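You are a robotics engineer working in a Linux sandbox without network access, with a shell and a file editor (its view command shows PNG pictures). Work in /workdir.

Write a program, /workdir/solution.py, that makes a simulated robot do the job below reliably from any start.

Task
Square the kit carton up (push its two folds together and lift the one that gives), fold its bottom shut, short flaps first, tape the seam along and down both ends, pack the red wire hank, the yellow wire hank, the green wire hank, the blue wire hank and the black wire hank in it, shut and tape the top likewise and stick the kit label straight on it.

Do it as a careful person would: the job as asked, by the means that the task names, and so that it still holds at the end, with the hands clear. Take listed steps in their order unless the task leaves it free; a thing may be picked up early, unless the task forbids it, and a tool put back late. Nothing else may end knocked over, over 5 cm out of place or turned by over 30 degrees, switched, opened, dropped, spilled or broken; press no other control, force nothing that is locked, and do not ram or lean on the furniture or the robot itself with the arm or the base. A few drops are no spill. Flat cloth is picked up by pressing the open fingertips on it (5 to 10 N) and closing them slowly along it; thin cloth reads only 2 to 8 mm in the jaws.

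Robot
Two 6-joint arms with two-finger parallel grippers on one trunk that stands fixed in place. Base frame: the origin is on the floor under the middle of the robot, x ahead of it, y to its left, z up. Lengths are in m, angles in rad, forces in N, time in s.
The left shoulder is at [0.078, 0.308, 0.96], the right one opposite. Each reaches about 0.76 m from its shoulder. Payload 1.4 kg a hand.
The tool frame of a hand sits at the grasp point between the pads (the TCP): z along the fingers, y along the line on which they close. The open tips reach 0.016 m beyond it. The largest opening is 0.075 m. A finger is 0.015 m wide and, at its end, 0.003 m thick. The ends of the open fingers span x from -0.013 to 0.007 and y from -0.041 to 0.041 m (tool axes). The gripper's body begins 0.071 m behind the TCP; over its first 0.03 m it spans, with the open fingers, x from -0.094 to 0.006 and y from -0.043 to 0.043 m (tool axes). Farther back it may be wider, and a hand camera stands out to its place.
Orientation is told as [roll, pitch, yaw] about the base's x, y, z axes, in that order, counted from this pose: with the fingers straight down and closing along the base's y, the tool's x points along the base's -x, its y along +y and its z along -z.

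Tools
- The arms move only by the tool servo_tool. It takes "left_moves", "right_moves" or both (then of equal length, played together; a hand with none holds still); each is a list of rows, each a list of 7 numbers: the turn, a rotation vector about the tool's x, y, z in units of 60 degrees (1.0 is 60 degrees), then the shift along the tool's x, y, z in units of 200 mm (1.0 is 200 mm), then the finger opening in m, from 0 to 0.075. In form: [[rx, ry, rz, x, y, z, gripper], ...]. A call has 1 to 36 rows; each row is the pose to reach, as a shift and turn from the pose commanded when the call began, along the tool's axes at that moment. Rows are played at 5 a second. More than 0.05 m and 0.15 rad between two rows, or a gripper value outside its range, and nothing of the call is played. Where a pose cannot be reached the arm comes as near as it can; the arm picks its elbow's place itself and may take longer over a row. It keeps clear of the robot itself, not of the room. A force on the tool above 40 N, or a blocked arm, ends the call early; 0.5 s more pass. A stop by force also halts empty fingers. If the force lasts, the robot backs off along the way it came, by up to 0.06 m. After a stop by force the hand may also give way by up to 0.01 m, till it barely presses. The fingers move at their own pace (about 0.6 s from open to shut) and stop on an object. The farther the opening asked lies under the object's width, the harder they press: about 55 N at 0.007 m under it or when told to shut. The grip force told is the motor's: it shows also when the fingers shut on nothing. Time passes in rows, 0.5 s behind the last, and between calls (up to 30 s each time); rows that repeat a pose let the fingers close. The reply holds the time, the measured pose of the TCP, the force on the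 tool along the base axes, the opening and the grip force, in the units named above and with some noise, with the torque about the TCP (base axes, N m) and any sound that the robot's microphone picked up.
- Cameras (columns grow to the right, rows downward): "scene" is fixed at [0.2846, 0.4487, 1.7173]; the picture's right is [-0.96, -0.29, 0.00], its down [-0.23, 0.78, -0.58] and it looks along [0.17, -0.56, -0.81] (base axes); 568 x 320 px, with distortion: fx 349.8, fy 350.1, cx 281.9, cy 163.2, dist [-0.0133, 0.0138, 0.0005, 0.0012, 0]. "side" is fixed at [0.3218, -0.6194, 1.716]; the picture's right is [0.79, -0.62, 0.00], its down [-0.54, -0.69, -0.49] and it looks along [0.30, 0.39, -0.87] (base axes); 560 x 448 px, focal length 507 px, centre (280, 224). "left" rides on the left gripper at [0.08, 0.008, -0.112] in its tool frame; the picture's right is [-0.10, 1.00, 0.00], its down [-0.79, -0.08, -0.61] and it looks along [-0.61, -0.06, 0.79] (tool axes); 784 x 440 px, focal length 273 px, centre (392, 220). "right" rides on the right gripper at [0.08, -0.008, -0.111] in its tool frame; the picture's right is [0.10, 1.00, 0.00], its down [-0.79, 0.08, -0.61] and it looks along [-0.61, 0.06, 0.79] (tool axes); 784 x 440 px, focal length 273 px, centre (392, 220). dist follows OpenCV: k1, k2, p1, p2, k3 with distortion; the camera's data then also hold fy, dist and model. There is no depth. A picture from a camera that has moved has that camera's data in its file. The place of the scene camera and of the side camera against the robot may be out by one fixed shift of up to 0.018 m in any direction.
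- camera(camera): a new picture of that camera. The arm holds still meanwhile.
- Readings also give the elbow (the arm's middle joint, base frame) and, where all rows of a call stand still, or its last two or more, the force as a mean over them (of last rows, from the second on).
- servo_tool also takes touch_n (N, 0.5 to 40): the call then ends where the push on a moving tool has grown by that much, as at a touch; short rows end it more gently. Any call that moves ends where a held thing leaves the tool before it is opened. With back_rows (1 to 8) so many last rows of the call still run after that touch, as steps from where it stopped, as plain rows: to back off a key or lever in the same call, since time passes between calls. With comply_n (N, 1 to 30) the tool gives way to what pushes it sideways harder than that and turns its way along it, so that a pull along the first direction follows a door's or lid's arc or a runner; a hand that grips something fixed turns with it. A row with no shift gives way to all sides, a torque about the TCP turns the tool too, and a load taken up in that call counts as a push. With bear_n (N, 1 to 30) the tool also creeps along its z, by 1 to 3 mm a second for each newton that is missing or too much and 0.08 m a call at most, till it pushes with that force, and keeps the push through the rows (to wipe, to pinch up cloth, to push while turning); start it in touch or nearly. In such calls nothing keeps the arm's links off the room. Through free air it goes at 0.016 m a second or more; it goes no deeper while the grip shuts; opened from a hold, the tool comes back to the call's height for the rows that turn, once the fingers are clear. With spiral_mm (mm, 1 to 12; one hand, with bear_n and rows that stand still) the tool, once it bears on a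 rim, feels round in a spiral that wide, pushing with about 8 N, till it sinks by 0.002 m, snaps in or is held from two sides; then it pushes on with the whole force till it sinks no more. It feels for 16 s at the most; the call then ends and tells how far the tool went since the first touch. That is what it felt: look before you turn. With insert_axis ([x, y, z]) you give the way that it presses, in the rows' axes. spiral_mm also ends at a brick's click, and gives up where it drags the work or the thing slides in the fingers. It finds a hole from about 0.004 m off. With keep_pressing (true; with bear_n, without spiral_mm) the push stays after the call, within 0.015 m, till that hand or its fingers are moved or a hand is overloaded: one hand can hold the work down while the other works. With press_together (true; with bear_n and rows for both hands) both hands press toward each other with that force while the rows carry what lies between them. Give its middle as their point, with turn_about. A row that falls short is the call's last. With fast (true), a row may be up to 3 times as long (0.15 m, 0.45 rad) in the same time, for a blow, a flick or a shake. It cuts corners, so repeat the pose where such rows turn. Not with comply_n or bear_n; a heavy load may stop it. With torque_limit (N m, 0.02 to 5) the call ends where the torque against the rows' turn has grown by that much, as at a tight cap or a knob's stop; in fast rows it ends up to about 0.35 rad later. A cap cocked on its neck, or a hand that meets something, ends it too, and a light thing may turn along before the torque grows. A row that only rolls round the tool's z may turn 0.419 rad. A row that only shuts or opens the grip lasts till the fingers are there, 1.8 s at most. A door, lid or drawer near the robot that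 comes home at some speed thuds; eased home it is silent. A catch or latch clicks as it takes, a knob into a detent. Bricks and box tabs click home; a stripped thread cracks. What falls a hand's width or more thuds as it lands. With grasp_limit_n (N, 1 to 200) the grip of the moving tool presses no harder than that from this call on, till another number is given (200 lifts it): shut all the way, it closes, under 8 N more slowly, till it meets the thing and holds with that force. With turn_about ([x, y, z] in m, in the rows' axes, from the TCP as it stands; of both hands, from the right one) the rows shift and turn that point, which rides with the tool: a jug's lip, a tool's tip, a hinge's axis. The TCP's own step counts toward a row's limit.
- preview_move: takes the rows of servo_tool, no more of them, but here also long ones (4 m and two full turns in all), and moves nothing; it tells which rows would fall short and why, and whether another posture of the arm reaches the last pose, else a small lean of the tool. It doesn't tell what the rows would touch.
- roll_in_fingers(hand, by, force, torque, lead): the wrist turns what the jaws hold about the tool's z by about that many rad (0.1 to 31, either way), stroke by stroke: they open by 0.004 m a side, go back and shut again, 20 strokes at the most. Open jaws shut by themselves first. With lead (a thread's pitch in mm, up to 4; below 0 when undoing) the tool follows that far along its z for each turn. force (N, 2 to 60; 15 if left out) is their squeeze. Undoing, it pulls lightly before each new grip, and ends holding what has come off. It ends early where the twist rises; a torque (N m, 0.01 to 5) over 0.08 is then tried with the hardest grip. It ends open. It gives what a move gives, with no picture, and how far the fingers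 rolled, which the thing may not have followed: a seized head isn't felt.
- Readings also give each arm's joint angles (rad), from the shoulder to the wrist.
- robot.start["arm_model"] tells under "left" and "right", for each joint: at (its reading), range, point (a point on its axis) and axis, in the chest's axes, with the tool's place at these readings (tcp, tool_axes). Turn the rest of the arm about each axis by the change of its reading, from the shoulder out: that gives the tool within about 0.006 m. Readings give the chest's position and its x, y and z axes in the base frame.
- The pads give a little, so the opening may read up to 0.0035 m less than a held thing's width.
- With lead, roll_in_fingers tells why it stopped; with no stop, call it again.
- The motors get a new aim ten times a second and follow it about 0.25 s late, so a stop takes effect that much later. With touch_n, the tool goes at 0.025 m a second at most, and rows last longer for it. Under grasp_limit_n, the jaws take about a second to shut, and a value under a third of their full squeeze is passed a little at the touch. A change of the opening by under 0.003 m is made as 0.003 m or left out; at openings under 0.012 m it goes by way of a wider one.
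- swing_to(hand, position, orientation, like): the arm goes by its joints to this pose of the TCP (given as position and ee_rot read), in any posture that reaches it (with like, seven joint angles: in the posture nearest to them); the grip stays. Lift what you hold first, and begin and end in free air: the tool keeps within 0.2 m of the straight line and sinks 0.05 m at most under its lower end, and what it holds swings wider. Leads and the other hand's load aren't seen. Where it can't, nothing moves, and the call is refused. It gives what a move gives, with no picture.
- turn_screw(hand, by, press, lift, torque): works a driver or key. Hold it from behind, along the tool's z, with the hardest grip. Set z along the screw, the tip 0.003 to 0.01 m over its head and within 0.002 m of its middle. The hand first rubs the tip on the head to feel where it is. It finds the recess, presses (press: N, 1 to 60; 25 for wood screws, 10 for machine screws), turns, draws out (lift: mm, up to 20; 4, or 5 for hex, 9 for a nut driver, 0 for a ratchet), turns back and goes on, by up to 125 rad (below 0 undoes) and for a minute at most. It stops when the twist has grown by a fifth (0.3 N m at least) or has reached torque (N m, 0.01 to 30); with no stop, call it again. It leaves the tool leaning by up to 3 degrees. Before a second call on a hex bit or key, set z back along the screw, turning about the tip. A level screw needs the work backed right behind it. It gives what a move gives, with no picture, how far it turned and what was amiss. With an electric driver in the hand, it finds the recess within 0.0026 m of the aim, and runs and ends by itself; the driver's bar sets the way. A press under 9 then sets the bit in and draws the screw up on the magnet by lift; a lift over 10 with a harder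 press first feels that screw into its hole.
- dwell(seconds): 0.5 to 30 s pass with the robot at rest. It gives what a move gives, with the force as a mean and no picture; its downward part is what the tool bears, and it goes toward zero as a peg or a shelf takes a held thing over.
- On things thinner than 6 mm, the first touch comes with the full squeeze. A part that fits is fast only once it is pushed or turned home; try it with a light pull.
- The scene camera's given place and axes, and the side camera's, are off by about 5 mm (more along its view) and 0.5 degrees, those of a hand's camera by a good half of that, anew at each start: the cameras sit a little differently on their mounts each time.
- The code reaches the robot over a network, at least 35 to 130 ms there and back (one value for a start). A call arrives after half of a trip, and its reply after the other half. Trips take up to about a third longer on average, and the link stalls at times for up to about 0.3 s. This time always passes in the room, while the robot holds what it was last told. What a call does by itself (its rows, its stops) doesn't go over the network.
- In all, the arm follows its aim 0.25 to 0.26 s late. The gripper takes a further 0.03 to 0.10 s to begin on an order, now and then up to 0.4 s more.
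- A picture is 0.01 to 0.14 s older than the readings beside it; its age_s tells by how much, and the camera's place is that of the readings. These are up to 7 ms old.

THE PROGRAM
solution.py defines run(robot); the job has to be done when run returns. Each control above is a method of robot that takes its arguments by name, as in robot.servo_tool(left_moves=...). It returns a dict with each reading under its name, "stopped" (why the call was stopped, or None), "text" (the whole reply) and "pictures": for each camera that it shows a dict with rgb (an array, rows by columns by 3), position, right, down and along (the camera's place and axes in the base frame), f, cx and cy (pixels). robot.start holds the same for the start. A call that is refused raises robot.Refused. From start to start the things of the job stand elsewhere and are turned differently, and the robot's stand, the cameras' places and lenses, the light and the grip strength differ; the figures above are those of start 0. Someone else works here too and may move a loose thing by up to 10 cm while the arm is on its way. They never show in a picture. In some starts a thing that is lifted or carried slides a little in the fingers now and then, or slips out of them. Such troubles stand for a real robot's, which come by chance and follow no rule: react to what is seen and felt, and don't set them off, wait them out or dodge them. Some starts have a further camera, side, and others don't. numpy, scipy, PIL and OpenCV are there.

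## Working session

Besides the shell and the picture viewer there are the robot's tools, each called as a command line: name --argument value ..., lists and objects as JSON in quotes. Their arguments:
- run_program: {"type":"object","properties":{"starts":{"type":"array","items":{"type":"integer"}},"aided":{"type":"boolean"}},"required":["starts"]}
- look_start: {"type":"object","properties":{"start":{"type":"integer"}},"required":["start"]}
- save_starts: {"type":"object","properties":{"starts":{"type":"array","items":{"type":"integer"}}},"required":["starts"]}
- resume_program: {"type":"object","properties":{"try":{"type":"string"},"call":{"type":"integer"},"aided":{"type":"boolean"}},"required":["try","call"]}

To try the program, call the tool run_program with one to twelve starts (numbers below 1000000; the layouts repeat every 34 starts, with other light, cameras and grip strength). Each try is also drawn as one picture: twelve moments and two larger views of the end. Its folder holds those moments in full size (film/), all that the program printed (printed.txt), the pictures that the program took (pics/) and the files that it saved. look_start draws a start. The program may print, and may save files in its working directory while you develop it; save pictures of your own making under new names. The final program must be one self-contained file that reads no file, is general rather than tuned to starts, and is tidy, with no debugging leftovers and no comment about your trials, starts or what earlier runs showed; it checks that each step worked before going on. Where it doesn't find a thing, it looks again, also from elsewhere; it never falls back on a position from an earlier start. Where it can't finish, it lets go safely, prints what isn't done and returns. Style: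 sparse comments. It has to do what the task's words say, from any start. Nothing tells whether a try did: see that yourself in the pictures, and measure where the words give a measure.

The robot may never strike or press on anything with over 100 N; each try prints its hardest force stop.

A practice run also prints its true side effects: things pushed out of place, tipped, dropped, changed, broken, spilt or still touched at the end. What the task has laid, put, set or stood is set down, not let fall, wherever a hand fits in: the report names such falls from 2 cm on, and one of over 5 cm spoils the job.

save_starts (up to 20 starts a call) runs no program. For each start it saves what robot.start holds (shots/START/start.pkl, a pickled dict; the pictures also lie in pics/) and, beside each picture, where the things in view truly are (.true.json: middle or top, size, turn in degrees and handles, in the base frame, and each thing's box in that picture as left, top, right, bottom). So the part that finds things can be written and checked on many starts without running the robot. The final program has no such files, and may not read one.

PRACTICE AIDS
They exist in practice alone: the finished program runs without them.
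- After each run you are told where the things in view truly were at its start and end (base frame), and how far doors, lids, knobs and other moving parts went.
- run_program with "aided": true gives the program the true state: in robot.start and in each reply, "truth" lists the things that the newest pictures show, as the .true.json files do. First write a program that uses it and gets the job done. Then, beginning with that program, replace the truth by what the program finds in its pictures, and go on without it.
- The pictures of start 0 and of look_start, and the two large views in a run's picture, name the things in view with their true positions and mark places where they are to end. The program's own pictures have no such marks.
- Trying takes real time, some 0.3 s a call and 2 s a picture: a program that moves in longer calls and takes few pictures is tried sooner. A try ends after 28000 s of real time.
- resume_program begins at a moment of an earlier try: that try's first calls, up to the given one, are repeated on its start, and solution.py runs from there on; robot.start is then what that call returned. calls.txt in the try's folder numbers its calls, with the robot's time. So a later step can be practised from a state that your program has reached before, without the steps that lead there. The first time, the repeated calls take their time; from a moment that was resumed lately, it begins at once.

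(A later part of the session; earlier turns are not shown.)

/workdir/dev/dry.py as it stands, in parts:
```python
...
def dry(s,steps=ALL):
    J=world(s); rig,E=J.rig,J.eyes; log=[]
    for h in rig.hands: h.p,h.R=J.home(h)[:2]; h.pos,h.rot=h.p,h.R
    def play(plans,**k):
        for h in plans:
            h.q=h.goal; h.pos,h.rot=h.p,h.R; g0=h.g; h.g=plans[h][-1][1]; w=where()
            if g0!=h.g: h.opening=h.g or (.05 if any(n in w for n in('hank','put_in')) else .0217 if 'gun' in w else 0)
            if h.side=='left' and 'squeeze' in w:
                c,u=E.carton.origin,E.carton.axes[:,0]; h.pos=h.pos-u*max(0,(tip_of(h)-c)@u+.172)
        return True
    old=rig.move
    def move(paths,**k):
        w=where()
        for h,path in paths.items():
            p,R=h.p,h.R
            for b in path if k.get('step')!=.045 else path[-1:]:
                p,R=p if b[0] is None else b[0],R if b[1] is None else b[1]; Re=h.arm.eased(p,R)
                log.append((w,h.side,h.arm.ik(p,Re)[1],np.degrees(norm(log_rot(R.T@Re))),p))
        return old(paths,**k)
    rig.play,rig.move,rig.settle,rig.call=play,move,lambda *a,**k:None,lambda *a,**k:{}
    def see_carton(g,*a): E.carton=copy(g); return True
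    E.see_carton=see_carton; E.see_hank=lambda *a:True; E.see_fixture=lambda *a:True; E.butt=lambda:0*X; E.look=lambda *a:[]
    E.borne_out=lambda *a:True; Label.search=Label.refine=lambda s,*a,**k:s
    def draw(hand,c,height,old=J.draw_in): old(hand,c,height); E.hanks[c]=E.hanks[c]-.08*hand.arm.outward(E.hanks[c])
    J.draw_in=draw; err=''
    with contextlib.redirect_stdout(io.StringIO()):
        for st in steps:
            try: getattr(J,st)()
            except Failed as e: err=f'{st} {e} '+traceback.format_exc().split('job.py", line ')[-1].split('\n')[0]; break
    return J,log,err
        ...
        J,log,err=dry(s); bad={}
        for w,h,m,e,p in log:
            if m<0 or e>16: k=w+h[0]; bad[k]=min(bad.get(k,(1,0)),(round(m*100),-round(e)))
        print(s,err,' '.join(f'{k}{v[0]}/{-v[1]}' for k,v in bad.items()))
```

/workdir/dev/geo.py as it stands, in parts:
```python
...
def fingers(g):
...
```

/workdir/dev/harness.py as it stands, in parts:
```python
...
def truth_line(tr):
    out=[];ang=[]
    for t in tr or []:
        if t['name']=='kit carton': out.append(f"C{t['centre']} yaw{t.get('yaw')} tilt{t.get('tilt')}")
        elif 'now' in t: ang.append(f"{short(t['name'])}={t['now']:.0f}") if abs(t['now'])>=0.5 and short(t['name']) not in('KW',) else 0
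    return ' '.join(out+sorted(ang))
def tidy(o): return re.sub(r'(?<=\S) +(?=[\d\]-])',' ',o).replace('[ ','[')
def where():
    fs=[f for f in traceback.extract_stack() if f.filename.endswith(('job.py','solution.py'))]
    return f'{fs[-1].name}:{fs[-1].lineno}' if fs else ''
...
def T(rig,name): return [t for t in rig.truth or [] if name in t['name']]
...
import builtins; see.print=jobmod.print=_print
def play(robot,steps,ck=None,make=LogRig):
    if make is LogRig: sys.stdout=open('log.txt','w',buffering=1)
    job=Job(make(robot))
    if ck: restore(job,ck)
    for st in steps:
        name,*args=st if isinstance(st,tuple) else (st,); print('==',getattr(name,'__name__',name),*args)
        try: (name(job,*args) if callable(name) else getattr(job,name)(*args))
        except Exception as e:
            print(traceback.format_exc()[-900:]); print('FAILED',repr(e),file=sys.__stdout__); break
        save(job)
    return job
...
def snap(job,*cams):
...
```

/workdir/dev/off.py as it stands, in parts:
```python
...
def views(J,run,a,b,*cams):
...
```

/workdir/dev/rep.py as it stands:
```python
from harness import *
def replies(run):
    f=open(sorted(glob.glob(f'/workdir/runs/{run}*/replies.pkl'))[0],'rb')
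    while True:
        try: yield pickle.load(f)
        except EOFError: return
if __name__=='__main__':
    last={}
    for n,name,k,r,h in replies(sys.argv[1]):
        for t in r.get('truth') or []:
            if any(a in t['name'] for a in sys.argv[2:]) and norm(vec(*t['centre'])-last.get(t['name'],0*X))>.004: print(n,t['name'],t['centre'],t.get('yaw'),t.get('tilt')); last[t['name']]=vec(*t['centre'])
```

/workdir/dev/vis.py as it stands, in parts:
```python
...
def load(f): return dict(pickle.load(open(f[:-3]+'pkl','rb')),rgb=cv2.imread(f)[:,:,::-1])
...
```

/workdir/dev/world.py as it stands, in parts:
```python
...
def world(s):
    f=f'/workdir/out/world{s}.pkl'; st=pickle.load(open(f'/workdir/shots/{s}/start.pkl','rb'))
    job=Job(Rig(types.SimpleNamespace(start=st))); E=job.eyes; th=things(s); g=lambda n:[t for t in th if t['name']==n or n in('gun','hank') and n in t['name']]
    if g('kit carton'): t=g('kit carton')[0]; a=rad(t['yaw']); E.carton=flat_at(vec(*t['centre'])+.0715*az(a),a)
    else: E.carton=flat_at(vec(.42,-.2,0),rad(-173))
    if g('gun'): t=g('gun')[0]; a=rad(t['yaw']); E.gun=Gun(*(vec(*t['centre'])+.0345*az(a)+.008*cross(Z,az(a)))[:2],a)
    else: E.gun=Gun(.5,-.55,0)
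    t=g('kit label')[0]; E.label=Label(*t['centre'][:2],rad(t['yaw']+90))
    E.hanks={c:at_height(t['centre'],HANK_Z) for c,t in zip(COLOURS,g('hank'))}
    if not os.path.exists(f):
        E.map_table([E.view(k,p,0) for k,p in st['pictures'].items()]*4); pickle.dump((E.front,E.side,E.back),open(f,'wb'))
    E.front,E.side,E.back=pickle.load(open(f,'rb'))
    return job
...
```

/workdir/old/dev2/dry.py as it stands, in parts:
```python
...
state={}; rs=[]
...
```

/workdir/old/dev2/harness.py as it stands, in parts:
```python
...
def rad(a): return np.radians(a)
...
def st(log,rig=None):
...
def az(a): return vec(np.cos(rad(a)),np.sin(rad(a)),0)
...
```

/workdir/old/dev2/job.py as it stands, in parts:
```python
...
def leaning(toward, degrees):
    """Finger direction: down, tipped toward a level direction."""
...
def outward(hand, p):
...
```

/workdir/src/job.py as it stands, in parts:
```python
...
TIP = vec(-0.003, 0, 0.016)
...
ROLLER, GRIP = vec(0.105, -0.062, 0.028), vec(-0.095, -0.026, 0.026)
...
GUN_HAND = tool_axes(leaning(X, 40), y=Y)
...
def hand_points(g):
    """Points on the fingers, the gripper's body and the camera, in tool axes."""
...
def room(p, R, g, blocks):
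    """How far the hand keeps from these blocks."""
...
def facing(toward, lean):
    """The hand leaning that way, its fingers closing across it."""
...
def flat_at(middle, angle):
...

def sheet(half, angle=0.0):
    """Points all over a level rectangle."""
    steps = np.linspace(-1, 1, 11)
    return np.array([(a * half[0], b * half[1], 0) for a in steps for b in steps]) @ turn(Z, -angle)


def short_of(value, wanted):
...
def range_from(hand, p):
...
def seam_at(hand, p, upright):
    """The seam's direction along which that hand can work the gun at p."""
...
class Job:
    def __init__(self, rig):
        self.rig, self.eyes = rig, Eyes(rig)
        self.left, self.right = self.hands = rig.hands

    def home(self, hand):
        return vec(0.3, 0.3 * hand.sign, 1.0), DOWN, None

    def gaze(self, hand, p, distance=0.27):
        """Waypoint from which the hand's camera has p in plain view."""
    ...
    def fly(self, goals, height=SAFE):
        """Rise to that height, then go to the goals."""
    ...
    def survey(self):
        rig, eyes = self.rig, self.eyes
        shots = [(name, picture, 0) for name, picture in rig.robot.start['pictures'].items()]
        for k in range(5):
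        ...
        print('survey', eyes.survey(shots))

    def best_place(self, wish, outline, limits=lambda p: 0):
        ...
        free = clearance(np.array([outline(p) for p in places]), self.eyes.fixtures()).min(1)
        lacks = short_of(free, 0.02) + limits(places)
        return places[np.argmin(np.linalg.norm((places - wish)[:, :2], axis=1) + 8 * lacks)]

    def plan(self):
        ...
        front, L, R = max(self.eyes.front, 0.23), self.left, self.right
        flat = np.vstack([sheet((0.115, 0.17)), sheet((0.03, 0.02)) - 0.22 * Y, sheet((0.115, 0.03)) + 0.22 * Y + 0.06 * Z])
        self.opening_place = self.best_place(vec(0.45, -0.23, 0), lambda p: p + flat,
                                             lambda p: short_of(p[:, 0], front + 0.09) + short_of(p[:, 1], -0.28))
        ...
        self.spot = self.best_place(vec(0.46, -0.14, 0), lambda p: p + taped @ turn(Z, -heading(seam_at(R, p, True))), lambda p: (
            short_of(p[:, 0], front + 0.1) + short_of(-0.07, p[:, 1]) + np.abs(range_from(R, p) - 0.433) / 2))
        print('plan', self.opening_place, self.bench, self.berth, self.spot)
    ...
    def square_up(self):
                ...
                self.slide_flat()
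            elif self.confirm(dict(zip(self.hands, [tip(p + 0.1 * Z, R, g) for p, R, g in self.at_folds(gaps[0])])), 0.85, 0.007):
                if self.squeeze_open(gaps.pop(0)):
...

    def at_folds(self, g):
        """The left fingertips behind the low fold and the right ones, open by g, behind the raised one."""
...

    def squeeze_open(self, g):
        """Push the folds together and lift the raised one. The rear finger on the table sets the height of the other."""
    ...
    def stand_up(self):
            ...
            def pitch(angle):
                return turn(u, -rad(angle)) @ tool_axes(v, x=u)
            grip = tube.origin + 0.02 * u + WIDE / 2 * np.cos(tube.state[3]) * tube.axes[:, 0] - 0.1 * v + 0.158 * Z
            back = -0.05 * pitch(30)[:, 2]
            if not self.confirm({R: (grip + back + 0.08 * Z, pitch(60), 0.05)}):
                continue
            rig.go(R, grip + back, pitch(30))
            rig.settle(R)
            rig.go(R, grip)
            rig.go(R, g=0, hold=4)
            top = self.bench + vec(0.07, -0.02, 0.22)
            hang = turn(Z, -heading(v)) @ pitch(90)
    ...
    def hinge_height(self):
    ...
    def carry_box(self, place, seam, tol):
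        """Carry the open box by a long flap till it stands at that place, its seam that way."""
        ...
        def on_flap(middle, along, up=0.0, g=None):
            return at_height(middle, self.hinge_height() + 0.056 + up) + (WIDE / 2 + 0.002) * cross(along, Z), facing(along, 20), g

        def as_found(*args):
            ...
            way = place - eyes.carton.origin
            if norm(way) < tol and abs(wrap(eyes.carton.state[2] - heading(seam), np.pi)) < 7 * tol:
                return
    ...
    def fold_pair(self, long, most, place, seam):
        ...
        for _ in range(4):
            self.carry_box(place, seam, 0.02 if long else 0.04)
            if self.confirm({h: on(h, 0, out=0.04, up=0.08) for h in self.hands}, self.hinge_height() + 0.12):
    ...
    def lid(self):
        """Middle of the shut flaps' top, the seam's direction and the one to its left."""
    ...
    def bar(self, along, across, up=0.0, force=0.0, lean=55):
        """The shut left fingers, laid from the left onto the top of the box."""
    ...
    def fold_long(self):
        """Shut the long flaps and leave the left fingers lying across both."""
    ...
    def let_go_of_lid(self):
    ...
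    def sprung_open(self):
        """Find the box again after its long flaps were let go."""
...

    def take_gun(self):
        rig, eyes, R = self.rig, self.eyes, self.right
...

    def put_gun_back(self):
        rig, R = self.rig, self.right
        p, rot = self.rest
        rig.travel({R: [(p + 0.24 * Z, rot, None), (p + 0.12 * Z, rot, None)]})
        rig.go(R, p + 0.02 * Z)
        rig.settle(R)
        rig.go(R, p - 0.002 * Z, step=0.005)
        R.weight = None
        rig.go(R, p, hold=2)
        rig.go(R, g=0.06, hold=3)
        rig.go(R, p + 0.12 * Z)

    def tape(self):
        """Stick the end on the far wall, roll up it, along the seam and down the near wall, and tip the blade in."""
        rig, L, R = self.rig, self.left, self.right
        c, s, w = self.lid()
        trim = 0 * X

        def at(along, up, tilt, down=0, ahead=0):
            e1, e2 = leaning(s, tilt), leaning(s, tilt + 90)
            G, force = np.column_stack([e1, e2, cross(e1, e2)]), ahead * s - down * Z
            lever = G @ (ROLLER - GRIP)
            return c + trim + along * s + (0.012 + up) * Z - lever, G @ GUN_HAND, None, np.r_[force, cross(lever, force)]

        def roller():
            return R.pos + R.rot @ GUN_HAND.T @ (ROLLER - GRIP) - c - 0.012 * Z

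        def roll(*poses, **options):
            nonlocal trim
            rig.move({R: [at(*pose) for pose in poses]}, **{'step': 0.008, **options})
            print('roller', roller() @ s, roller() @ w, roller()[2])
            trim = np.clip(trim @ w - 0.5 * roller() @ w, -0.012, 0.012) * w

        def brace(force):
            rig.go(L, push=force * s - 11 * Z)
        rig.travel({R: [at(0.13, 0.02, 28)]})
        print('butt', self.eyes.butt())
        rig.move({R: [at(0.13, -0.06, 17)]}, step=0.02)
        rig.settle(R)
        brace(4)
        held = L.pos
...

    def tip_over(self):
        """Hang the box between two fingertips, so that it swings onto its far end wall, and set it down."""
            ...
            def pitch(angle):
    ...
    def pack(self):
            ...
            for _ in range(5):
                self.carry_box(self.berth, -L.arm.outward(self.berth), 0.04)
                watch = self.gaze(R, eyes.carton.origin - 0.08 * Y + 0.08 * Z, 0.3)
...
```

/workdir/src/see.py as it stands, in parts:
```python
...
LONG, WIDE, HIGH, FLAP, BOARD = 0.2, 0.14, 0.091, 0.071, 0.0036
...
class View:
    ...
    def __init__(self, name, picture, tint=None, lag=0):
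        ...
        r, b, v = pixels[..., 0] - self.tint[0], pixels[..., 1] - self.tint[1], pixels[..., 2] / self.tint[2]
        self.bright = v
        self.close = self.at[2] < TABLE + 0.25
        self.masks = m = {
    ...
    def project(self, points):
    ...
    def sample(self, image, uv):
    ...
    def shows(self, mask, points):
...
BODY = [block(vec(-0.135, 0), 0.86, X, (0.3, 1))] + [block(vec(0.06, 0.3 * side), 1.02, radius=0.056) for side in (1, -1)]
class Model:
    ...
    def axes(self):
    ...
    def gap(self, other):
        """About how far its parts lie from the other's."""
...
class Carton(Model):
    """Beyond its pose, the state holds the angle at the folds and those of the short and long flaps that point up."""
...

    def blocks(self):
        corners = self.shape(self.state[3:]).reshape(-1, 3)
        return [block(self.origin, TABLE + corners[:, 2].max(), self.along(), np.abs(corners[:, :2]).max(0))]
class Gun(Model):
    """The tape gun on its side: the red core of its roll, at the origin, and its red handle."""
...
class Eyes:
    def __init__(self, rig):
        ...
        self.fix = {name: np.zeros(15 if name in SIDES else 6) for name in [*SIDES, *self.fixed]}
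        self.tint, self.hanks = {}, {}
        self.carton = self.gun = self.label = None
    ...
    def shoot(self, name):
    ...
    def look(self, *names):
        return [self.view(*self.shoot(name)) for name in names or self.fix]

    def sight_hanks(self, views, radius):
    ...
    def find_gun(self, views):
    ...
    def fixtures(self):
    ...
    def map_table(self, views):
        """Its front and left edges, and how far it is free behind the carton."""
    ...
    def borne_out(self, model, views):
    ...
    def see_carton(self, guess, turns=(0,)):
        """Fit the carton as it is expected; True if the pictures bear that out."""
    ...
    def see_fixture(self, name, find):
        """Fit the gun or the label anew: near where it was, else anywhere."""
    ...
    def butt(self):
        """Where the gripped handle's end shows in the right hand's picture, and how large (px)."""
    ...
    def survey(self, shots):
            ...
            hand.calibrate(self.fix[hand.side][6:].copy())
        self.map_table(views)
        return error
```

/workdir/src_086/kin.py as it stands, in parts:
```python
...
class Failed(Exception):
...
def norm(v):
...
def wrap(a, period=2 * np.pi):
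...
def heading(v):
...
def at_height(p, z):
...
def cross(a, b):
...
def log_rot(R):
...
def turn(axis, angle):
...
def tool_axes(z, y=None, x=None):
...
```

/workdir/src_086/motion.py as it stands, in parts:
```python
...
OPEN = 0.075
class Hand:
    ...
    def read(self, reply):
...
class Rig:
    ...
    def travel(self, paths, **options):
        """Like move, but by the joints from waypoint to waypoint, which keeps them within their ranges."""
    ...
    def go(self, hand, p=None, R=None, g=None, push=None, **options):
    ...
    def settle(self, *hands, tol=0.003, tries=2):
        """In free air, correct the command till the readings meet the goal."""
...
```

```bash
cd /workdir && cat > dev/ed.py <<'EOF'
class Ed:
    def __init__(s,p): s.p='/workdir/src/'+p; s.t=open(s.p).read()
    def __enter__(s): return s
    def __exit__(s,e,*a):
        if e is None: open(s.p,'w').write(s.t)
    def sub(s,a,b,n=1):
        assert s.t.count(a)>=1,a
        assert n==0 or s.t.count(a)==n,(s.t.count(a),a)
        s.t=s.t.replace(a,b)
    def span(s,a,b,new):
        i=s.t.index(a); j=s.t.index(b,i+1) if b else len(s.t); s.t=s.t[:i]+new+s.t[j:]
EOF
cd dev && python - <<'EOF'
from ed import Ed
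with Ed('job.py') as e:
    e.sub('''            return at_height(middle, self.hinge_height() + 0.056 + up) + (WIDE / 2 + 0.002) * cross(along, Z), facing(along, 20), g
''','''            bent = turn(along, -eyes.carton.right_flap(seam + az(rad(70))))
            return at_height(middle, self.hinge_height() + up) + (WIDE / 2 + 0.002) * cross(along, Z) + 0.056 * bent @ Z, bent @ facing(along, 20), g
''')
    e.span('    def take_gun','    def put_gun_back','''    def gun_pose(self, gun, up=0.0):
        return gun.origin + gun.axes @ GRIP + up * Z, gun.axes @ GUN_HAND

    def has_gun(self):
        return 0.016 < self.right.opening < 0.028

    def take_gun(self):
        """Grip it by its handle and bring it over the box; lay it back and grip anew if it slides in the fingers."""
        rig, eyes, R = self.rig, self.eyes, self.right
        for attempt in range(8):
            gun = eyes.gun
            rig.travel({R: [(*self.gun_pose(gun, 0.13), OPEN)]})
            rig.settle(R)
            if not eyes.see_fixture('gun', eyes.find_gun):
                rig.travel({R: [self.gaze(R, gun.origin + 0.05 * (attempt % 3 - 1) * Y, 0.33)]})
                eyes.see_fixture('gun', eyes.find_gun)
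                continue
            print('gun moved', eyes.gun.state - gun.state)
            if gun.gap(eyes.gun) > 0.02:
                continue
            self.gun_rest = self.gun_rest if self.gun_fell else eyes.gun
            rig.go(R, *self.gun_pose(eyes.gun, 0.06))
            rig.settle(R)
            rig.go(R, *self.gun_pose(eyes.gun), step=0.015)
            rig.go(R, g=0, hold=3)
            if self.has_gun():
                butt, self.gun_fell = eyes.butt(), False
                R.weight = 4.5, GUN_HAND.T @ (vec(-0.005, -0.01, 0.026) - GRIP)
                rig.go(R, R.p + 0.2 * Z)
                rig.travel({R: [self.roller_pose(0.13, 0.02, 28)]})
                slid = norm(eyes.butt() - butt)
                print('slid', slid)
                if self.has_gun() and slid < 25:
                    return
                self.put_gun_back()
            else:
                rig.go(R, g=OPEN, hold=3)
                rig.go(R, R.p + 0.1 * Z)
        raise Failed('the tape gun cannot be gripped')

''')
    e.span('    def put_gun_back','    def tip_over','''    def put_gun_back(self):
        rig, R = self.rig, self.right
        p, rot = self.gun_pose(self.gun_rest)
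        rig.travel({R: [(p + 0.24 * Z, rot, None), (p + 0.12 * Z, rot, None)]})
        if self.has_gun():
            rig.go(R, p + 0.02 * Z)
            rig.settle(R)
            rig.go(R, p - 0.002 * Z, step=0.005)
        R.weight, self.gun_fell = None, not self.has_gun()
        if not self.gun_fell:
            rig.go(R, p, hold=2)
            rig.go(R, g=0.06, hold=3)
        rig.go(R, p + 0.12 * Z, g=0.06)

    def roller_pose(self, along, up, tilt, down=0, ahead=0, aside=0.0):
        """Waypoint with the gun's roller on the seam, pressing down and ahead with these forces."""
        c, s, w = self.lid()
        e1, e2 = leaning(s, tilt), leaning(s, tilt + 90)
        G, force = np.column_stack([e1, e2, cross(e1, e2)]), ahead * s - down * Z
        lever = G @ (ROLLER - GRIP)
        return c + along * s + aside * w + (0.012 + up) * Z - lever, G @ GUN_HAND, None, np.r_[force, cross(lever, force)]

    def roller(self):
        """Where the roller is, in the terms of roller_pose: along, aside and up."""
        c, s, w = self.lid()
        return np.array([s, w, Z]) @ (self.right.pos + self.right.rot @ GUN_HAND.T @ (ROLLER - GRIP) - c) - 0.012 * Z

    def tape(self):
        """Stick the end on the far wall, roll up it, along the seam and down the near wall, and tip the blade in."""
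        rig, L, R = self.rig, self.left, self.right
        s, trim = self.lid()[1], 0

        def roll(*poses, **options):
            nonlocal trim
            rig.heard = ''
            rig.move({R: [self.roller_pose(*pose, aside=trim) for pose in poses]}, **{'step': 0.008, **options})
            print('roller', self.roller())
            trim = np.clip(trim - 0.5 * self.roller()[1], -0.012, 0.012)
            return rig.heard

        def brace(force):
            rig.go(L, push=force * s - 11 * Z)
        rig.move({R: [self.roller_pose(0.13, -0.066, 17)]}, step=0.02)
        rig.settle(R)
        brace(4)
        held = L.pos
        roll((0.112, -0.066, 17), (0.112, -0.066, 17, 0, -5), step=0.006, hold=3)
        stuck = 'rip' in roll((0.112, -0.025, 20, -2, -5), (0.112, -0.018, 21, -2), (0.115, 0.012, 25), (0.09, 0.012, 25))
        roll((0.085, 0, 25, 7, -1), (0.06, 0, 27, 7, -2))
        roll((0.03, 0, 30, 7, -2))
        self.eyes.carton.state[:2] += ((L.pos - held) @ s * s)[:2]
        rig.move({L: [self.bar(-0.055, -0.015, 0.022), self.bar(-0.06, 0.05, 0.022), self.bar(-0.06, 0.05, 0.004), self.bar(-0.06, 0.05, 0, 12)]}, step=0.015)
        roll((-0.025, 0, 38, 7, -2))
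        roll((-0.075, 0, 46, 7, -2))
        roll((-0.095, 0, 49, 4, -2), (-0.127, 0.002, 50, 0, -2))
        edge = -0.127
        while self.roller()[0] > -0.121 and edge > -0.15:
            edge -= 0.007
            roll((edge, 0.002, 50, 0, -2))
        brace(-3)
        roll((edge + 0.003, -0.03, 50, 2, -1), (-0.112, -0.036, 50, 2, 1), (-0.112, -0.04, 50, 1, 5))
        roll((-0.112, -0.078, 50, 2, 5))
        cut = roll((-0.112, -0.078, 38, 0, 4), swing=0.04, hold=2).count('snap')
        rig.move({R: [self.roller_pose(-0.135, -0.072, 38), self.roller_pose(-0.135, 0.03, 30)]}, step=0.02)
        self.let_go_of_lid()
        print('heard', stuck, cut)
        return stuck and cut

    def tape_shows(self):
        """True if the lid is shut and tape shows all along the seam and down the near wall."""
        eyes, L, R = self.eyes, self.left, self.right
        c, s, w = self.lid()
        self.fly({R: (c - 0.17 * s - 0.04 * w + 0.1 * Z, facing(s, 10), OPEN), L: self.gaze(L, c + 0.06 * w)}, c[2] + 0.08)
        if not eyes.see_carton(eyes.carton):
            return False
        c, s, w = self.lid()
        seam = np.array([c + a * s + b * w for a in np.linspace(-0.09, 0.09, 19) for b in (-0.008, 0.008)])
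        covered = np.any([view.shows('tape', seam) for view in eyes.views.values()], 0).mean()
        view = eyes.views['right']
        wall = np.array([[c - 0.1 * s + b * w - d * Z for d in np.linspace(0.014, 0.034, 12)] for b in np.linspace(-0.055, 0.055, 45)])
        redness = view.sample(view.redness, view.project(wall)).mean(1)
        tail = redness[18:27].mean() - np.r_[redness[:5], redness[-5:]].mean()
        print('cover', covered, tail)
        return covered > 0.9 and tail > 0.07

    def seal(self):
        rig, eyes, L = self.rig, self.eyes, self.left
        for _ in range(3):
            self.take_gun()
            sounded_right = self.tape()
            self.put_gun_back()
            if self.tape_shows() and sounded_right:
                return
            self.fly({self.right: self.home(self.right)})
            if eyes.see_carton(eyes.carton) and eyes.carton.state[4:].min() > rad(78):
                self.fly({L: self.bar(-0.055, -0.015, 0.06)}, self.hinge_height() + 0.08)
                rig.move({L: [self.bar(-0.055, -0.015, 0.005), self.bar(-0.055, -0.015, 0, 11.5)]}, step=0.015)
            else:
                self.sprung_open()
                self.fold_long()
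        raise Failed('the tape does not lie as it should')

''')
    e.sub('''        self.left, self.right = self.hands = rig.hands

    def home''','''        self.left, self.right = self.hands = rig.hands
        self.gun_rest, self.gun_fell = None, False

    def home''')
    e.sub('''        rig, eyes = self.rig, self.eyes
        shots = [(name, picture, 0)''','''        rig, eyes = self.rig, self.eyes
        shots = [(name, picture, 0)''')
with Ed('see.py') as e:
    e.sub("        self.bright = v\n","        self.bright, self.redness = v, r\n")
    e.sub('''    def blocks(self):
        corners = self.shape''','''    def right_flap(self, ahead):
        """How far the long flap on the right is bent in, if that is more than a little."""
        angle = self.state[5 if (self.rest == 'inverted') == (self.axes[:, 0] @ ahead > 0) else 7]
        return angle * (angle > rad(12))

    def blocks(self):
        corners = self.shape''')
    e.sub('''        return [self.view(*self.shoot(name)) for name in names or self.fix]
''','''        self.views = {name: self.view(*self.shoot(name)) for name in names or self.fix}
        return list(self.views.values())
''')
    e.sub("self.tint, self.hanks = {}, {}","self.tint, self.hanks, self.views = {}, {}, {}")
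    e.sub('''        self.map_table(views)
        return error''','''        self.map_table(views)
        print([self.borne_out(m, views) for m in (self.carton, self.gun, self.label)])
        return error''')
EOF
python - <<'EOF'
t=open('world.py').read()
t=t.replace("    else: E.gun=Gun(.5,-.55,0)\n","""    else:
        fg=f'/workdir/out/gun{s}.pkl'
        if not os.path.exists(fg): pickle.dump(E.find_gun([E.view(k,p,0) for k,p in st['pictures'].items()]).state,open(fg,'wb'))
        E.gun=Gun(*pickle.load(open(fg,'rb')))
""")
open('world.py','w').write(t)
t=open('dry.py').read()
t=t.replace("log.append((w,h.side,h.arm.ik(p,Re)[1],np.degrees(norm(log_rot(R.T@Re))),p))",
"""g=h.g if b[2] is None else b[2]; fx=E.label.blocks()[:1]+E.fixtures()[-1:]+([] if 'gun' in w or h.weight else E.gun.blocks())
                log.append((w,h.side,h.arm.ik(p,Re)[1],np.degrees(norm(log_rot(R.T@Re))),p,room(p,Re,g,BODY),1 if 'label' in w else room(p,Re,g,fx)))""")
t=t.replace("E.see_carton=see_carton;","J.tape_shows=lambda:J.fly({J.right:(lambda c,s,w:(c-.17*s-.04*w+.1*Z,facing(s,10),OPEN))(*J.lid()),J.left:J.gaze(J.left,J.lid()[0]+.06*J.lid()[2])}) or True; oldt=J.tape; J.tape=lambda:oldt() or True\n    E.see_carton=see_carton;")
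t=t.replace("""        for w,h,m,e,p in log:
""","""        near_={}
        for w,h,m,e,p,b,f in log:
            if b<.012: near_['B'+w+h[0]]=min(near_.get('B'+w+h[0],99),round(b*1000))
            if f<.005: near_['F'+w+h[0]]=min(near_.get('F'+w+h[0],99),round(f*1000))
""").replace("for k,v in bad.items()))","for k,v in bad.items()),*[f'{k}={v}' for k,v in near_.items()])")
t=t.replace("w=where()\n        for h,path","w=where(1)\n        for h,path")
open('dry.py','w').write(t)
t=open('harness.py').read()
t=t.replace("""def where():
    fs=[f for f in traceback.extract_stack() if f.filename.endswith(('job.py','solution.py'))]""","""def where(up=0):
    fs=[f for f in traceback.extract_stack() if f.filename.endswith(('job.py','solution.py')) and not (up and f.name in('fly','over','confirm','roll','through','land'))]""")
open('harness.py','w').write(t)
EOF
python t42.py; (python dry.py $(seq 0 16) > ../out/d1.txt 2>&1 & python dry.py $(seq 17 33) > ../out/d2.txt 2>&1; wait); cat ../out/d1.txt ../out/d2.txt | cut -c1-330
```

```text
Traceback (most recent call last):
  File "/workdir/dev/dry.py", line 39, in <module>
    J,log,err=dry(s); bad={}
              ~~~^^^
  File "/workdir/dev/dry.py", line 34, in dry
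    try: getattr(J,st)()
         ~~~~~~~~~~~~~^^
  File "/workdir/src/job.py", line 260, in clear_hanks
    if self.park(self.take_hank(colour, 0.87), colour, area, 0.87):
                 ~~~~~~~~~~~~~~^^^^^^^^^^^^^^
  File "/workdir/src/job.py", line 202, in take_hank
    self.over(hand, p, rot, OPEN, height)
    ~~~~~~~~~^^^^^^^^^^^^^^^^^^^^^^^^^^^^
  File "/workdir/src/job.py", line 88, in over
    self.fly({hand: (at_height(p, height), R, g)}, height)
    ~~~~~~~~^^^^^^^^^^^^^^^^^^^^^^^^^^^^^^^^^^^^^^^^^^^^^^
  File "/workdir/src/job.py", line 85, in fly
    self.rig.travel({h: [(at_height(h.p, max(h.p[2], height)), None, None), goal] for h, goal in goals.items()})
    ~~~~~~~~~~~~~~~^^^^^^^^^^^^^^^^^^^^^^^^^^^^^^^^^^^^^^^^^^^^^^^^^^^^^^^^^^^^^^^^^^^^^^^^^^^^^^^^^^^^^^^^^^^^^
  File "/workdir/src/motion.py", line 147, in travel
    return self.move(dense, step=0.045, swing=0.14, **options)
           ~~~~~~~~~^^^^^^^^^^^^^^^^^^^^^^^^^^^^^^^^^^^^^^^^^^
  File "/workdir/dev/dry.py", line 23, in move
    log.append((w,h.side,h.arm.ik(p,Re)[1],np.degrees(norm(log_rot(R.T@Re))),p,room(p,Re,g,BODY),1 if 'label' in w else room(p,Re,g,fx)))
                                                                               ~~~~^^^^^^^^^^^^^
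  File "/workdir/src/job.py", line 35, in room
    return clearance(p + hand_points(g) @ R.T, blocks).min()
           ~~~~~~~~~^^^^^^^^^^^^^^^^^^^^^^^^^^^^^^^^^^
  File "/workdir/src/see.py", line 174, in clearance
    for centre, top, along, half, radius in blocks:
        ^^^^^^^^^^^^^^^^^^^^^^^^^^^^^^^^
ValueError: not enough values to unpack (expected 5, got 3)
Traceback (most recent call last):
  File "/workdir/dev/dry.py", line 39, in <module>
    J,log,err=dry(s); bad={}
              ~~~^^^
  File "/workdir/dev/dry.py", line 34, in dry
    try: getattr(J,st)()
         ~~~~~~~~~~~~~^^
  File "/workdir/src/job.py", line 260, in clear_hanks
    if self.park(self.take_hank(colour, 0.87), colour, area, 0.87):
                 ~~~~~~~~~~~~~~^^^^^^^^^^^^^^
  File "/workdir/src/job.py", line 202, in take_hank
    self.over(hand, p, rot, OPEN, height)
    ~~~~~~~~~^^^^^^^^^^^^^^^^^^^^^^^^^^^^
  File "/workdir/src/job.py", line 88, in over
    self.fly({hand: (at_height(p, height), R, g)}, height)
    ~~~~~~~~^^^^^^^^^^^^^^^^^^^^^^^^^^^^^^^^^^^^^^^^^^^^^^
  File "/workdir/src/job.py", line 85, in fly
    self.rig.travel({h: [(at_height(h.p, max(h.p[2], height)), None, None), goal] for h, goal in goals.items()})
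    ~~~~~~~~~~~~~~~^^^^^^^^^^^^^^^^^^^^^^^^^^^^^^^^^^^^^^^^^^^^^^^^^^^^^^^^^^^^^^^^^^^^^^^^^^^^^^^^^^^^^^^^^^^^^
  File "/workdir/src/motion.py", line 147, in travel
    return self.move(dense, step=0.045, swing=0.14, **options)
           ~~~~~~~~~^^^^^^^^^^^^^^^^^^^^^^^^^^^^^^^^^^^^^^^^^^
  File "/workdir/dev/dry.py", line 23, in move
    log.append((w,h.side,h.arm.ik(p,Re)[1],np.degrees(norm(log_rot(R.T@Re))),p,room(p,Re,g,BODY),1 if 'label' in w else room(p,Re,g,fx)))
                                                                               ~~~~^^^^^^^^^^^^^
  File "/workdir/src/job.py", line 35, in room
    return clearance(p + hand_points(g) @ R.T, blocks).min()
           ~~~~~~~~~^^^^^^^^^^^^^^^^^^^^^^^^^^^^^^^^^^
  File "/workdir/src/see.py", line 174, in clearance
    for centre, top, along, half, radius in blocks:
        ^^^^^^^^^^^^^^^^^^^^^^^^^^^^^^^^
ValueError: not enough values to unpack (expected 5, got 3)
```

View /workdir/out/a.png

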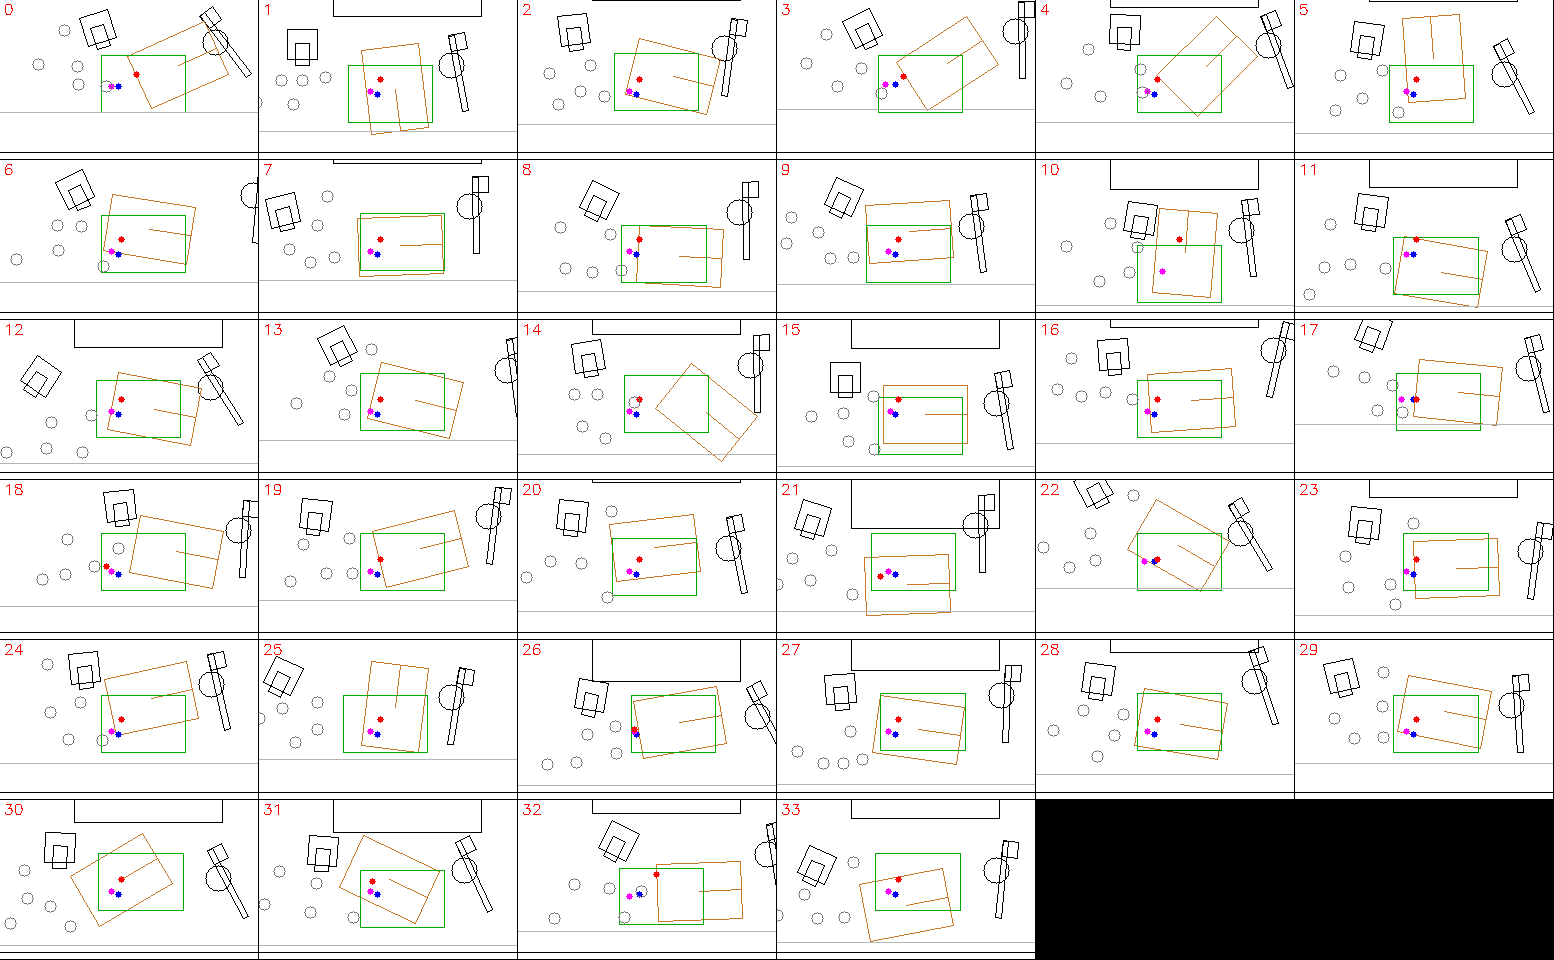

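```bash
cd /workdir && sed -i 's/\bBODY\b/TRUNK/g' src/job.py src/see.py dev/dry.py && cd dev && cat > dd.sh <<'EOF'
cd /workdir/dev; (python dry.py $(seq 0 16) > ../out/d1.txt 2>&1 & python dry.py $(seq 17 33) > ../out/d2.txt 2>&1; wait); cat ../out/d1.txt ../out/d2.txt | cut -c1-300 | grep -v "^[0-9]* *$" | tail -40
EOF
bash dd.sh
```

```text
0  fold_pair:462r1/0 Btape:636r=1 Btape:635r=1
1   Fsqueeze_open:327r=-1 Fsqueeze_open:335r=-1 Fsqueeze_open:345r=-1 Fsqueeze_open:348r=-1 Btape:636r=0 Btape:635r=1
2   Fsqueeze_open:327r=1 Fsqueeze_open:335r=1 Fsqueeze_open:345r=1 Fsqueeze_open:348r=1 Btape:636r=0 Btape:635r=1
3  fold_pair:462r1/0 Btape:636r=3 Btape:635r=3
4   Btape:636r=0 Btape:635r=1
5   Fsqueeze_open:327r=-5 Fsqueeze_open:335r=-5 Fsqueeze_open:345r=-5 Fsqueeze_open:348r=-5 Btape:636r=0 Btape:635r=1
6   Btape:636r=0 Btape:635r=1
7   Btape:636r=0 Btape:635r=1
8   Btape:636r=0 Btape:635r=1
9   Fsqueeze_open:327r=-3 Fsqueeze_open:335r=-3 Fsqueeze_open:345r=-3 Fsqueeze_open:348r=-3 Btape:636r=0 Btape:635r=1
10  fold_pair:462l1/0 Bslide_flat:290r=9 Bslide_flat:291r=9 Fsqueeze_open:327r=3 Fsqueeze_open:335r=3 Fsqueeze_open:345r=3 Fsqueeze_open:348r=3 Bstand_up:399r=-47 Bstand_up:401r=-10 Bstand_up:402r=-10 Bstand_up:405r=5 Btape:636r=-13 Bfold_pair:470l=6 Btape:629r=9 Btape:635r=-7 Btape:638r=11
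11   Fsqueeze_open:327r=-3 Fsqueeze_open:335r=-3 Fsqueeze_open:345r=-3 Fsqueeze_open:348r=-3 Bstand_up:399r=-24 Btape:636r=0 Btape:635r=1
12   Fsqueeze_open:327r=-5 Fsqueeze_open:335r=-5 Fsqueeze_open:345r=-5 Fsqueeze_open:348r=-5 Btape:636r=0 Btape:635r=1
13   Btape:636r=0 Btape:635r=1
14   Btape:636r=0 Btape:635r=1
15   Ftake_hank:209l=1 Ftake_hank:211l=1 Fsqueeze_open:327r=-3 Fsqueeze_open:335r=-3 Fsqueeze_open:345r=-3 Fsqueeze_open:348r=-3 Bstand_up:399r=-23 Btape:636r=0 Btape:635r=1
16   Btape:636r=0 Btape:635r=1
17  put_in:755l1/0 put_in:759l1/0 fold_pair:462r1/0 fold_pair:465r1/0 Btape:636r=0 Btape:635r=1
18   Btape:636r=0 Btape:635r=1
19   Btape:636r=0 Btape:635r=1
20   Fsqueeze_open:327r=-3 Fsqueeze_open:335r=-3 Fsqueeze_open:345r=-3 Fsqueeze_open:348r=-3 Btape:636r=0 Btape:635r=1
21   Fsqueeze_open:327r=-4 Fsqueeze_open:335r=-4 Fsqueeze_open:345r=-4 Fsqueeze_open:348r=-4 Btape:636r=-14 Btape:626l=6 Btape:629r=5 Bbrace:616l=6 Btape:635r=-7 Btape:638r=10
22  put_in:755l1/0 put_in:759l1/0 fold_pair:462r1/0 Fsqueeze_open:327r=0 Fsqueeze_open:335r=0 Fsqueeze_open:345r=0 Fsqueeze_open:348r=0 Btape:636r=0 Btape:635r=1
23   Btape:636r=0 Btape:635r=1
24   Btape:636r=0 Btape:635r=1
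25   Fsqueeze_open:327r=-6 Fsqueeze_open:335r=-6 Fsqueeze_open:345r=-6 Fsqueeze_open:348r=-6 Btape:636r=0 Btape:635r=1
26  put_in:755l1/0 put_in:759l1/0 Fbreak_creases:370l=-6 Fbreak_creases:375l=-10 Btape:636r=-14 Btape:629r=5 Btape:635r=-7 Btape:638r=10
27   Fsqueeze_open:327l=5 Fsqueeze_open:327r=3 Fsqueeze_open:335r=3 Fsqueeze_open:345r=3 Fsqueeze_open:348r=3 Fbreak_creases:370l=5 Fbreak_creases:375l=3 Btape:636r=0 Btape:635r=1
28   Btape:636r=0 Btape:635r=1
29   Fsqueeze_open:327r=-3 Fsqueeze_open:335r=-3 Fsqueeze_open:345r=-3 Fsqueeze_open:348r=-3 Btape:636r=0 Btape:635r=1
30   Fsqueeze_open:327l=5 Fsqueeze_open:327r=-6 Fsqueeze_open:335r=-6 Fsqueeze_open:345r=-6 Fsqueeze_open:348r=-6 Fbreak_creases:370l=5 Fbreak_creases:375l=5 Btape:636r=0 Btape:635r=1
31   Fsqueeze_open:327r=-2 Fsqueeze_open:335r=-2 Fsqueeze_open:345r=-2 Fsqueeze_open:348r=-2 Bstand_up:399r=7 Btape:636r=3 Btape:635r=3
32   Btape:636r=-1 Btape:635r=0
33   Fsqueeze_open:327r=-3 Fsqueeze_open:335r=-3 Fsqueeze_open:345r=-3 Fsqueeze_open:348r=-3 Btape:636r=0 Btape:635r=1
```

```bash
cd /workdir/dev && cat > t44.py <<'EOF'
from world import *
J=world(0); R=J.right
for rest in ('upright','inverted'):
  for y in (-.26,-.22,-.18,-.14,-.1,-.07):
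    o=''
    for rng,d in ((.42,0),(.433,0),(.445,0),(.433,-10),(.433,10)):
        p=vec(.06+np.sqrt(rng**2-(y+.3)**2),y,TABLE); J.eyes.carton=Carton(rest,p,heading(seam_at(R,p,rest=='upright'))+rad(d))
        near_=[J.roller_pose(*a)[:2] for a in((-.127,.002,50),(-.124,-.03,50),(-.112,-.078,50))]; far=[J.roller_pose(*a)[:2] for a in((.13,-.066,17),(.13,.02,28),(.115,.012,25))]
        o+=f' | {min(room(*q,.022,TRUNK[:1]) for q in near_)*1e3:3.0f} {min(room(*q,.022,TRUNK[1:]) for q in near_)*1e3:3.0f} n{min(R.arm.ik(*q)[1] for q in near_):5.2f} f{min(R.arm.ik(*q)[1] for q in far):5.2f}'
    print(rest[:3],y,o)
EOF
python t44.py; python - <<'EOF'
from off import *
hit,free=pickle.load(open('/workdir/out/body.pkl','rb'))
# contacts with the camera foremost at large leans
e=[(room(p,R,OPEN,TRUNK[:1]),room(p,R,OPEN,TRUNK[1:])) for p,R,d,_ in hit if R[2,2]>-.8 and R[2,0]<-.5]
e=np.array(e); a=e[e[:,0]<e[:,1],0]; b=e[e[:,0]>=e[:,1],1]; print(len(a),np.percentile(a,[5,50,95]),len(b),np.percentile(b,[5,50,95]))
EOF
```

```text
upr -0.26  |  42  -6 n 0.09 f 0.23 |  52   2 n 0.09 f 0.14 |  62   3 n 0.10 f 0.06 |  43 -12 n-0.13 f 0.40 |  63  -2 n 0.18 f-0.14
upr -0.22  |  45  -6 n 0.09 f 0.23 |  55   2 n 0.09 f 0.14 |  62   3 n 0.10 f 0.06 |  42 -12 n-0.13 f 0.40 |  65  -2 n 0.18 f-0.14
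upr -0.18  |  46  -6 n 0.09 f 0.23 |  53   2 n 0.09 f 0.14 |  61   3 n 0.10 f 0.06 |  41 -12 n-0.13 f 0.40 |  66  -2 n 0.18 f-0.14
upr -0.14  |  44  -6 n 0.09 f 0.23 |  51   2 n 0.09 f 0.14 |  58   3 n 0.10 f 0.06 |  39 -12 n-0.13 f 0.40 |  66  -2 n 0.18 f-0.14
upr -0.1  |  43  -6 n 0.09 f 0.23 |  48   2 n 0.09 f 0.14 |  54   3 n 0.10 f 0.06 |  35 -12 n-0.13 f 0.40 |  64  -2 n 0.18 f-0.14
upr -0.07  |  41  -6 n 0.09 f 0.23 |  45   2 n 0.09 f 0.14 |  50   3 n 0.10 f 0.06 |  31 -12 n-0.13 f 0.40 |  61  -2 n 0.18 f-0.14
inv -0.26  |  94  -2 n 0.15 f 0.26 | 100   2 n 0.15 f 0.19 | 106  14 n 0.15 f 0.11 | 100   8 n-0.12 f 0.21 | 105  24 n 0.35 f-0.10
inv -0.22  |  93  -2 n 0.15 f 0.26 |  99   2 n 0.15 f 0.19 | 106  14 n 0.15 f 0.11 |  96   8 n-0.12 f 0.21 | 106  24 n 0.35 f-0.10
inv -0.18  |  91  -2 n 0.15 f 0.26 |  97   2 n 0.15 f 0.19 | 104  14 n 0.15 f 0.11 |  93   8 n-0.12 f 0.21 | 107  24 n 0.35 f-0.10
inv -0.14  |  90  -2 n 0.15 f 0.26 |  95   2 n 0.15 f 0.19 | 101  14 n 0.15 f 0.11 |  89   8 n-0.12 f 0.21 | 107  24 n 0.35 f-0.10
inv -0.1  |  88  -2 n 0.15 f 0.26 |  92   2 n 0.15 f 0.19 |  97  14 n 0.15 f 0.11 |  86   8 n-0.12 f 0.21 | 105  24 n 0.35 f-0.10
inv -0.07  |  86  -2 n 0.15 f 0.26 |  90   2 n 0.15 f 0.19 |  94  14 n 0.15 f 0.11 |  85   8 n-0.12 f 0.21 | 103  24 n 0.35 f-0.10
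66 [-0.021 -0.007  0.003] 26 [-0.026 -0.007  0.007]
```

```bash
cd /workdir/dev && python - <<'EOF'
from ed import Ed
with Ed('job.py') as e:
    e.sub("np.abs(range_from(R, p) - 0.433) / 2))","0.8 * np.abs(range_from(R, p) - 0.442)))")
    e.sub('''        flat = np.vstack([sheet((0.115, 0.17)), sheet((0.03, 0.02)) - 0.22 * Y, sheet((0.115, 0.03)) + 0.22 * Y + 0.06 * Z])
''','''        hands = np.vstack([p + (hand_points(g) - TIP) @ rot.T for p, rot, g in at_folds(flat_at(0 * X, -np.pi / 2), 0.011)]) - TABLE * Z
        flat = np.vstack([sheet((0.115, 0.17)), hands[hands[:, 2] < 0.1], sheet((0.115, 0.03)) + 0.22 * Y + 0.06 * Z])
''')
    e.sub("short_of(free, 0.02) + limits(places)","short_of(free, 0.015) + limits(places)")
    e.span('    def at_folds','    def squeeze_open','')
    e.sub('def sheet(','''def at_folds(flat, g):
    """The left fingertips behind the low fold and the right ones, open by g, behind the raised one."""
    c, u, v = flat.origin, *flat.axes.T[:2]
    stop = tool_axes(leaning(u, 23) + 0.2 * v, y=-u) @ turn(Z, -0.1)
    ram = tool_axes(leaning(-u, 25) + 0.2 * v, y=-u) @ turn(Z, 0.1)
    return (c - 0.186 * u, stop, 0), (c + (0.186 + g / 2) * u + 0.003 * Z, ram, g)


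def sheet(''')
    e.sub('self.at_folds(','at_folds(self.eyes.carton, ',2)
    e.sub('''            grip = tube.origin + 0.02 * u + WIDE / 2 * np.cos(tube.state[3]) * tube.axes[:, 0] - 0.1 * v + 0.158 * Z
            back = -0.05 * pitch(30)[:, 2]
''','''            back = -0.05 * pitch(30)[:, 2]
            for aside in (0.02, 0, -0.02, -0.04, -0.06):
                grip = tube.origin + aside * u + WIDE / 2 * np.cos(tube.state[3]) * tube.axes[:, 0] - 0.1 * v + 0.158 * Z
                if min(room(grip + back + up * Z, pitch(angle), 0.05, TRUNK) for up, angle in ((0, 30), (0.08, 60))) > 0.012:
                    break
''')
    e.sub("top = self.bench + vec(0.07, -0.02, 0.22)","top = self.bench + vec(0.07, -aside, 0.22)")
    e.sub("abs(wrap(eyes.carton.state[2] - heading(seam), np.pi)) < 7 * tol:","abs(wrap(eyes.carton.state[2] - heading(seam), np.pi)) < 200 * tol ** 2 + 0.04:")
    e.sub("self.carry_box(place, seam, 0.02 if long else 0.04)","self.carry_box(place, seam, 0.014 if long else 0.035)")
    e.sub("self.carry_box(self.berth, -L.arm.outward(self.berth), 0.04)","self.carry_box(self.berth, -L.arm.outward(self.berth), 0.035)")
t=open('harness.py').read()
t=t.replace("""        if t['name']=='kit carton': out.append""","""        if t['name']=='kit carton': out.append""")
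t=t.replace("""def play(robot,steps,ck=None,make=LogRig):
    if make is LogRig: sys.stdout=open('log.txt','w',buffering=1)
    job=Job(make(robot))
""","""def play(robot,steps,ck=None,make=LogRig):
    if make is LogRig: sys.stdout=open('log.txt','w',buffering=1)
    job=Job(make(robot))
    if robot.start.get('truth') and not hasattr(Job,'tape0'):
        Job.tape0=Job.tape
        def tape(s): snap(s,'scene'); return s.tape0()
        Job.tape=tape
""")
open('harness.py','w').write(t)
EOF
bash dd.sh | sed 's/Fsqueeze_open:3[3-9][0-9]r=[-0-9]*//g'
```

```text
0  fold_pair:467r1/0 Btape:641r=9 Btape:640r=3
1   Fsqueeze_open:329r=3    Btape:641r=8 Btape:640r=3
2   Btape:641r=8 Btape:640r=3
3  fold_pair:467r1/0 Btape:641r=8 Btape:640r=3
4   Btape:641r=8 Btape:640r=3
5   Fsqueeze_open:329r=3    Btape:641r=8 Btape:640r=3
6   Btape:641r=8 Btape:640r=3
7   Btape:641r=8 Btape:640r=3
8   Btape:641r=8 Btape:640r=3
9   Fsqueeze_open:329r=3    Btape:641r=8 Btape:640r=3
10  fold_pair:467l1/0 Fsqueeze_open:329r=3    Btape:641r=7 Bfold_pair:475l=6 Btape:640r=3
11   Btape:641r=8 Btape:640r=3
12   Fsqueeze_open:329r=3    Btape:641r=8 Btape:640r=3
13   Btape:641r=8 Btape:640r=3
14   Btape:641r=8 Btape:640r=3
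15   Ftake_hank:218l=1 Ftake_hank:220l=1 Fsqueeze_open:329r=3    Btape:641r=8 Btape:640r=3
16   Btape:641r=8 Btape:640r=3
17  put_in:760l1/0 put_in:764l1/0 fold_pair:467r1/0 fold_pair:470r1/0 Btape:641r=8 Btape:640r=3
18   Btape:641r=7 Btape:640r=3
19   Btape:641r=8 Btape:640r=3
20   Fsqueeze_open:329r=3    Btape:641r=8 Btape:640r=3
21   Btape:641r=-11 Btape:640r=-7
22  put_in:760l1/0 put_in:764l1/0 fold_pair:467r1/0 Fsqueeze_open:329r=5    Btape:641r=8 Btape:640r=3
23   Btape:641r=8 Btape:640r=3
24   Btape:641r=8 Btape:640r=3
25   Fsqueeze_open:329r=3    Btape:641r=8 Btape:640r=3
26   Fbreak_creases:372l=1 Fbreak_creases:377l=-4 Btape:641r=-9 Btape:640r=-7
27   Btape:641r=10 Btape:640r=3
28   Btape:641r=8 Btape:640r=3
29   Fsqueeze_open:329r=3    Btape:641r=8 Btape:640r=3
30   Fsqueeze_open:329r=3    Btape:641r=8 Btape:640r=3
31   Fsqueeze_open:329r=3    Btape:641r=10 Btape:640r=3
32  fold_pair:467l1/0 Btape:641r=7 Btape:640r=3
33   Fsqueeze_open:329r=3    Btape:641r=8 Btape:640r=3
```

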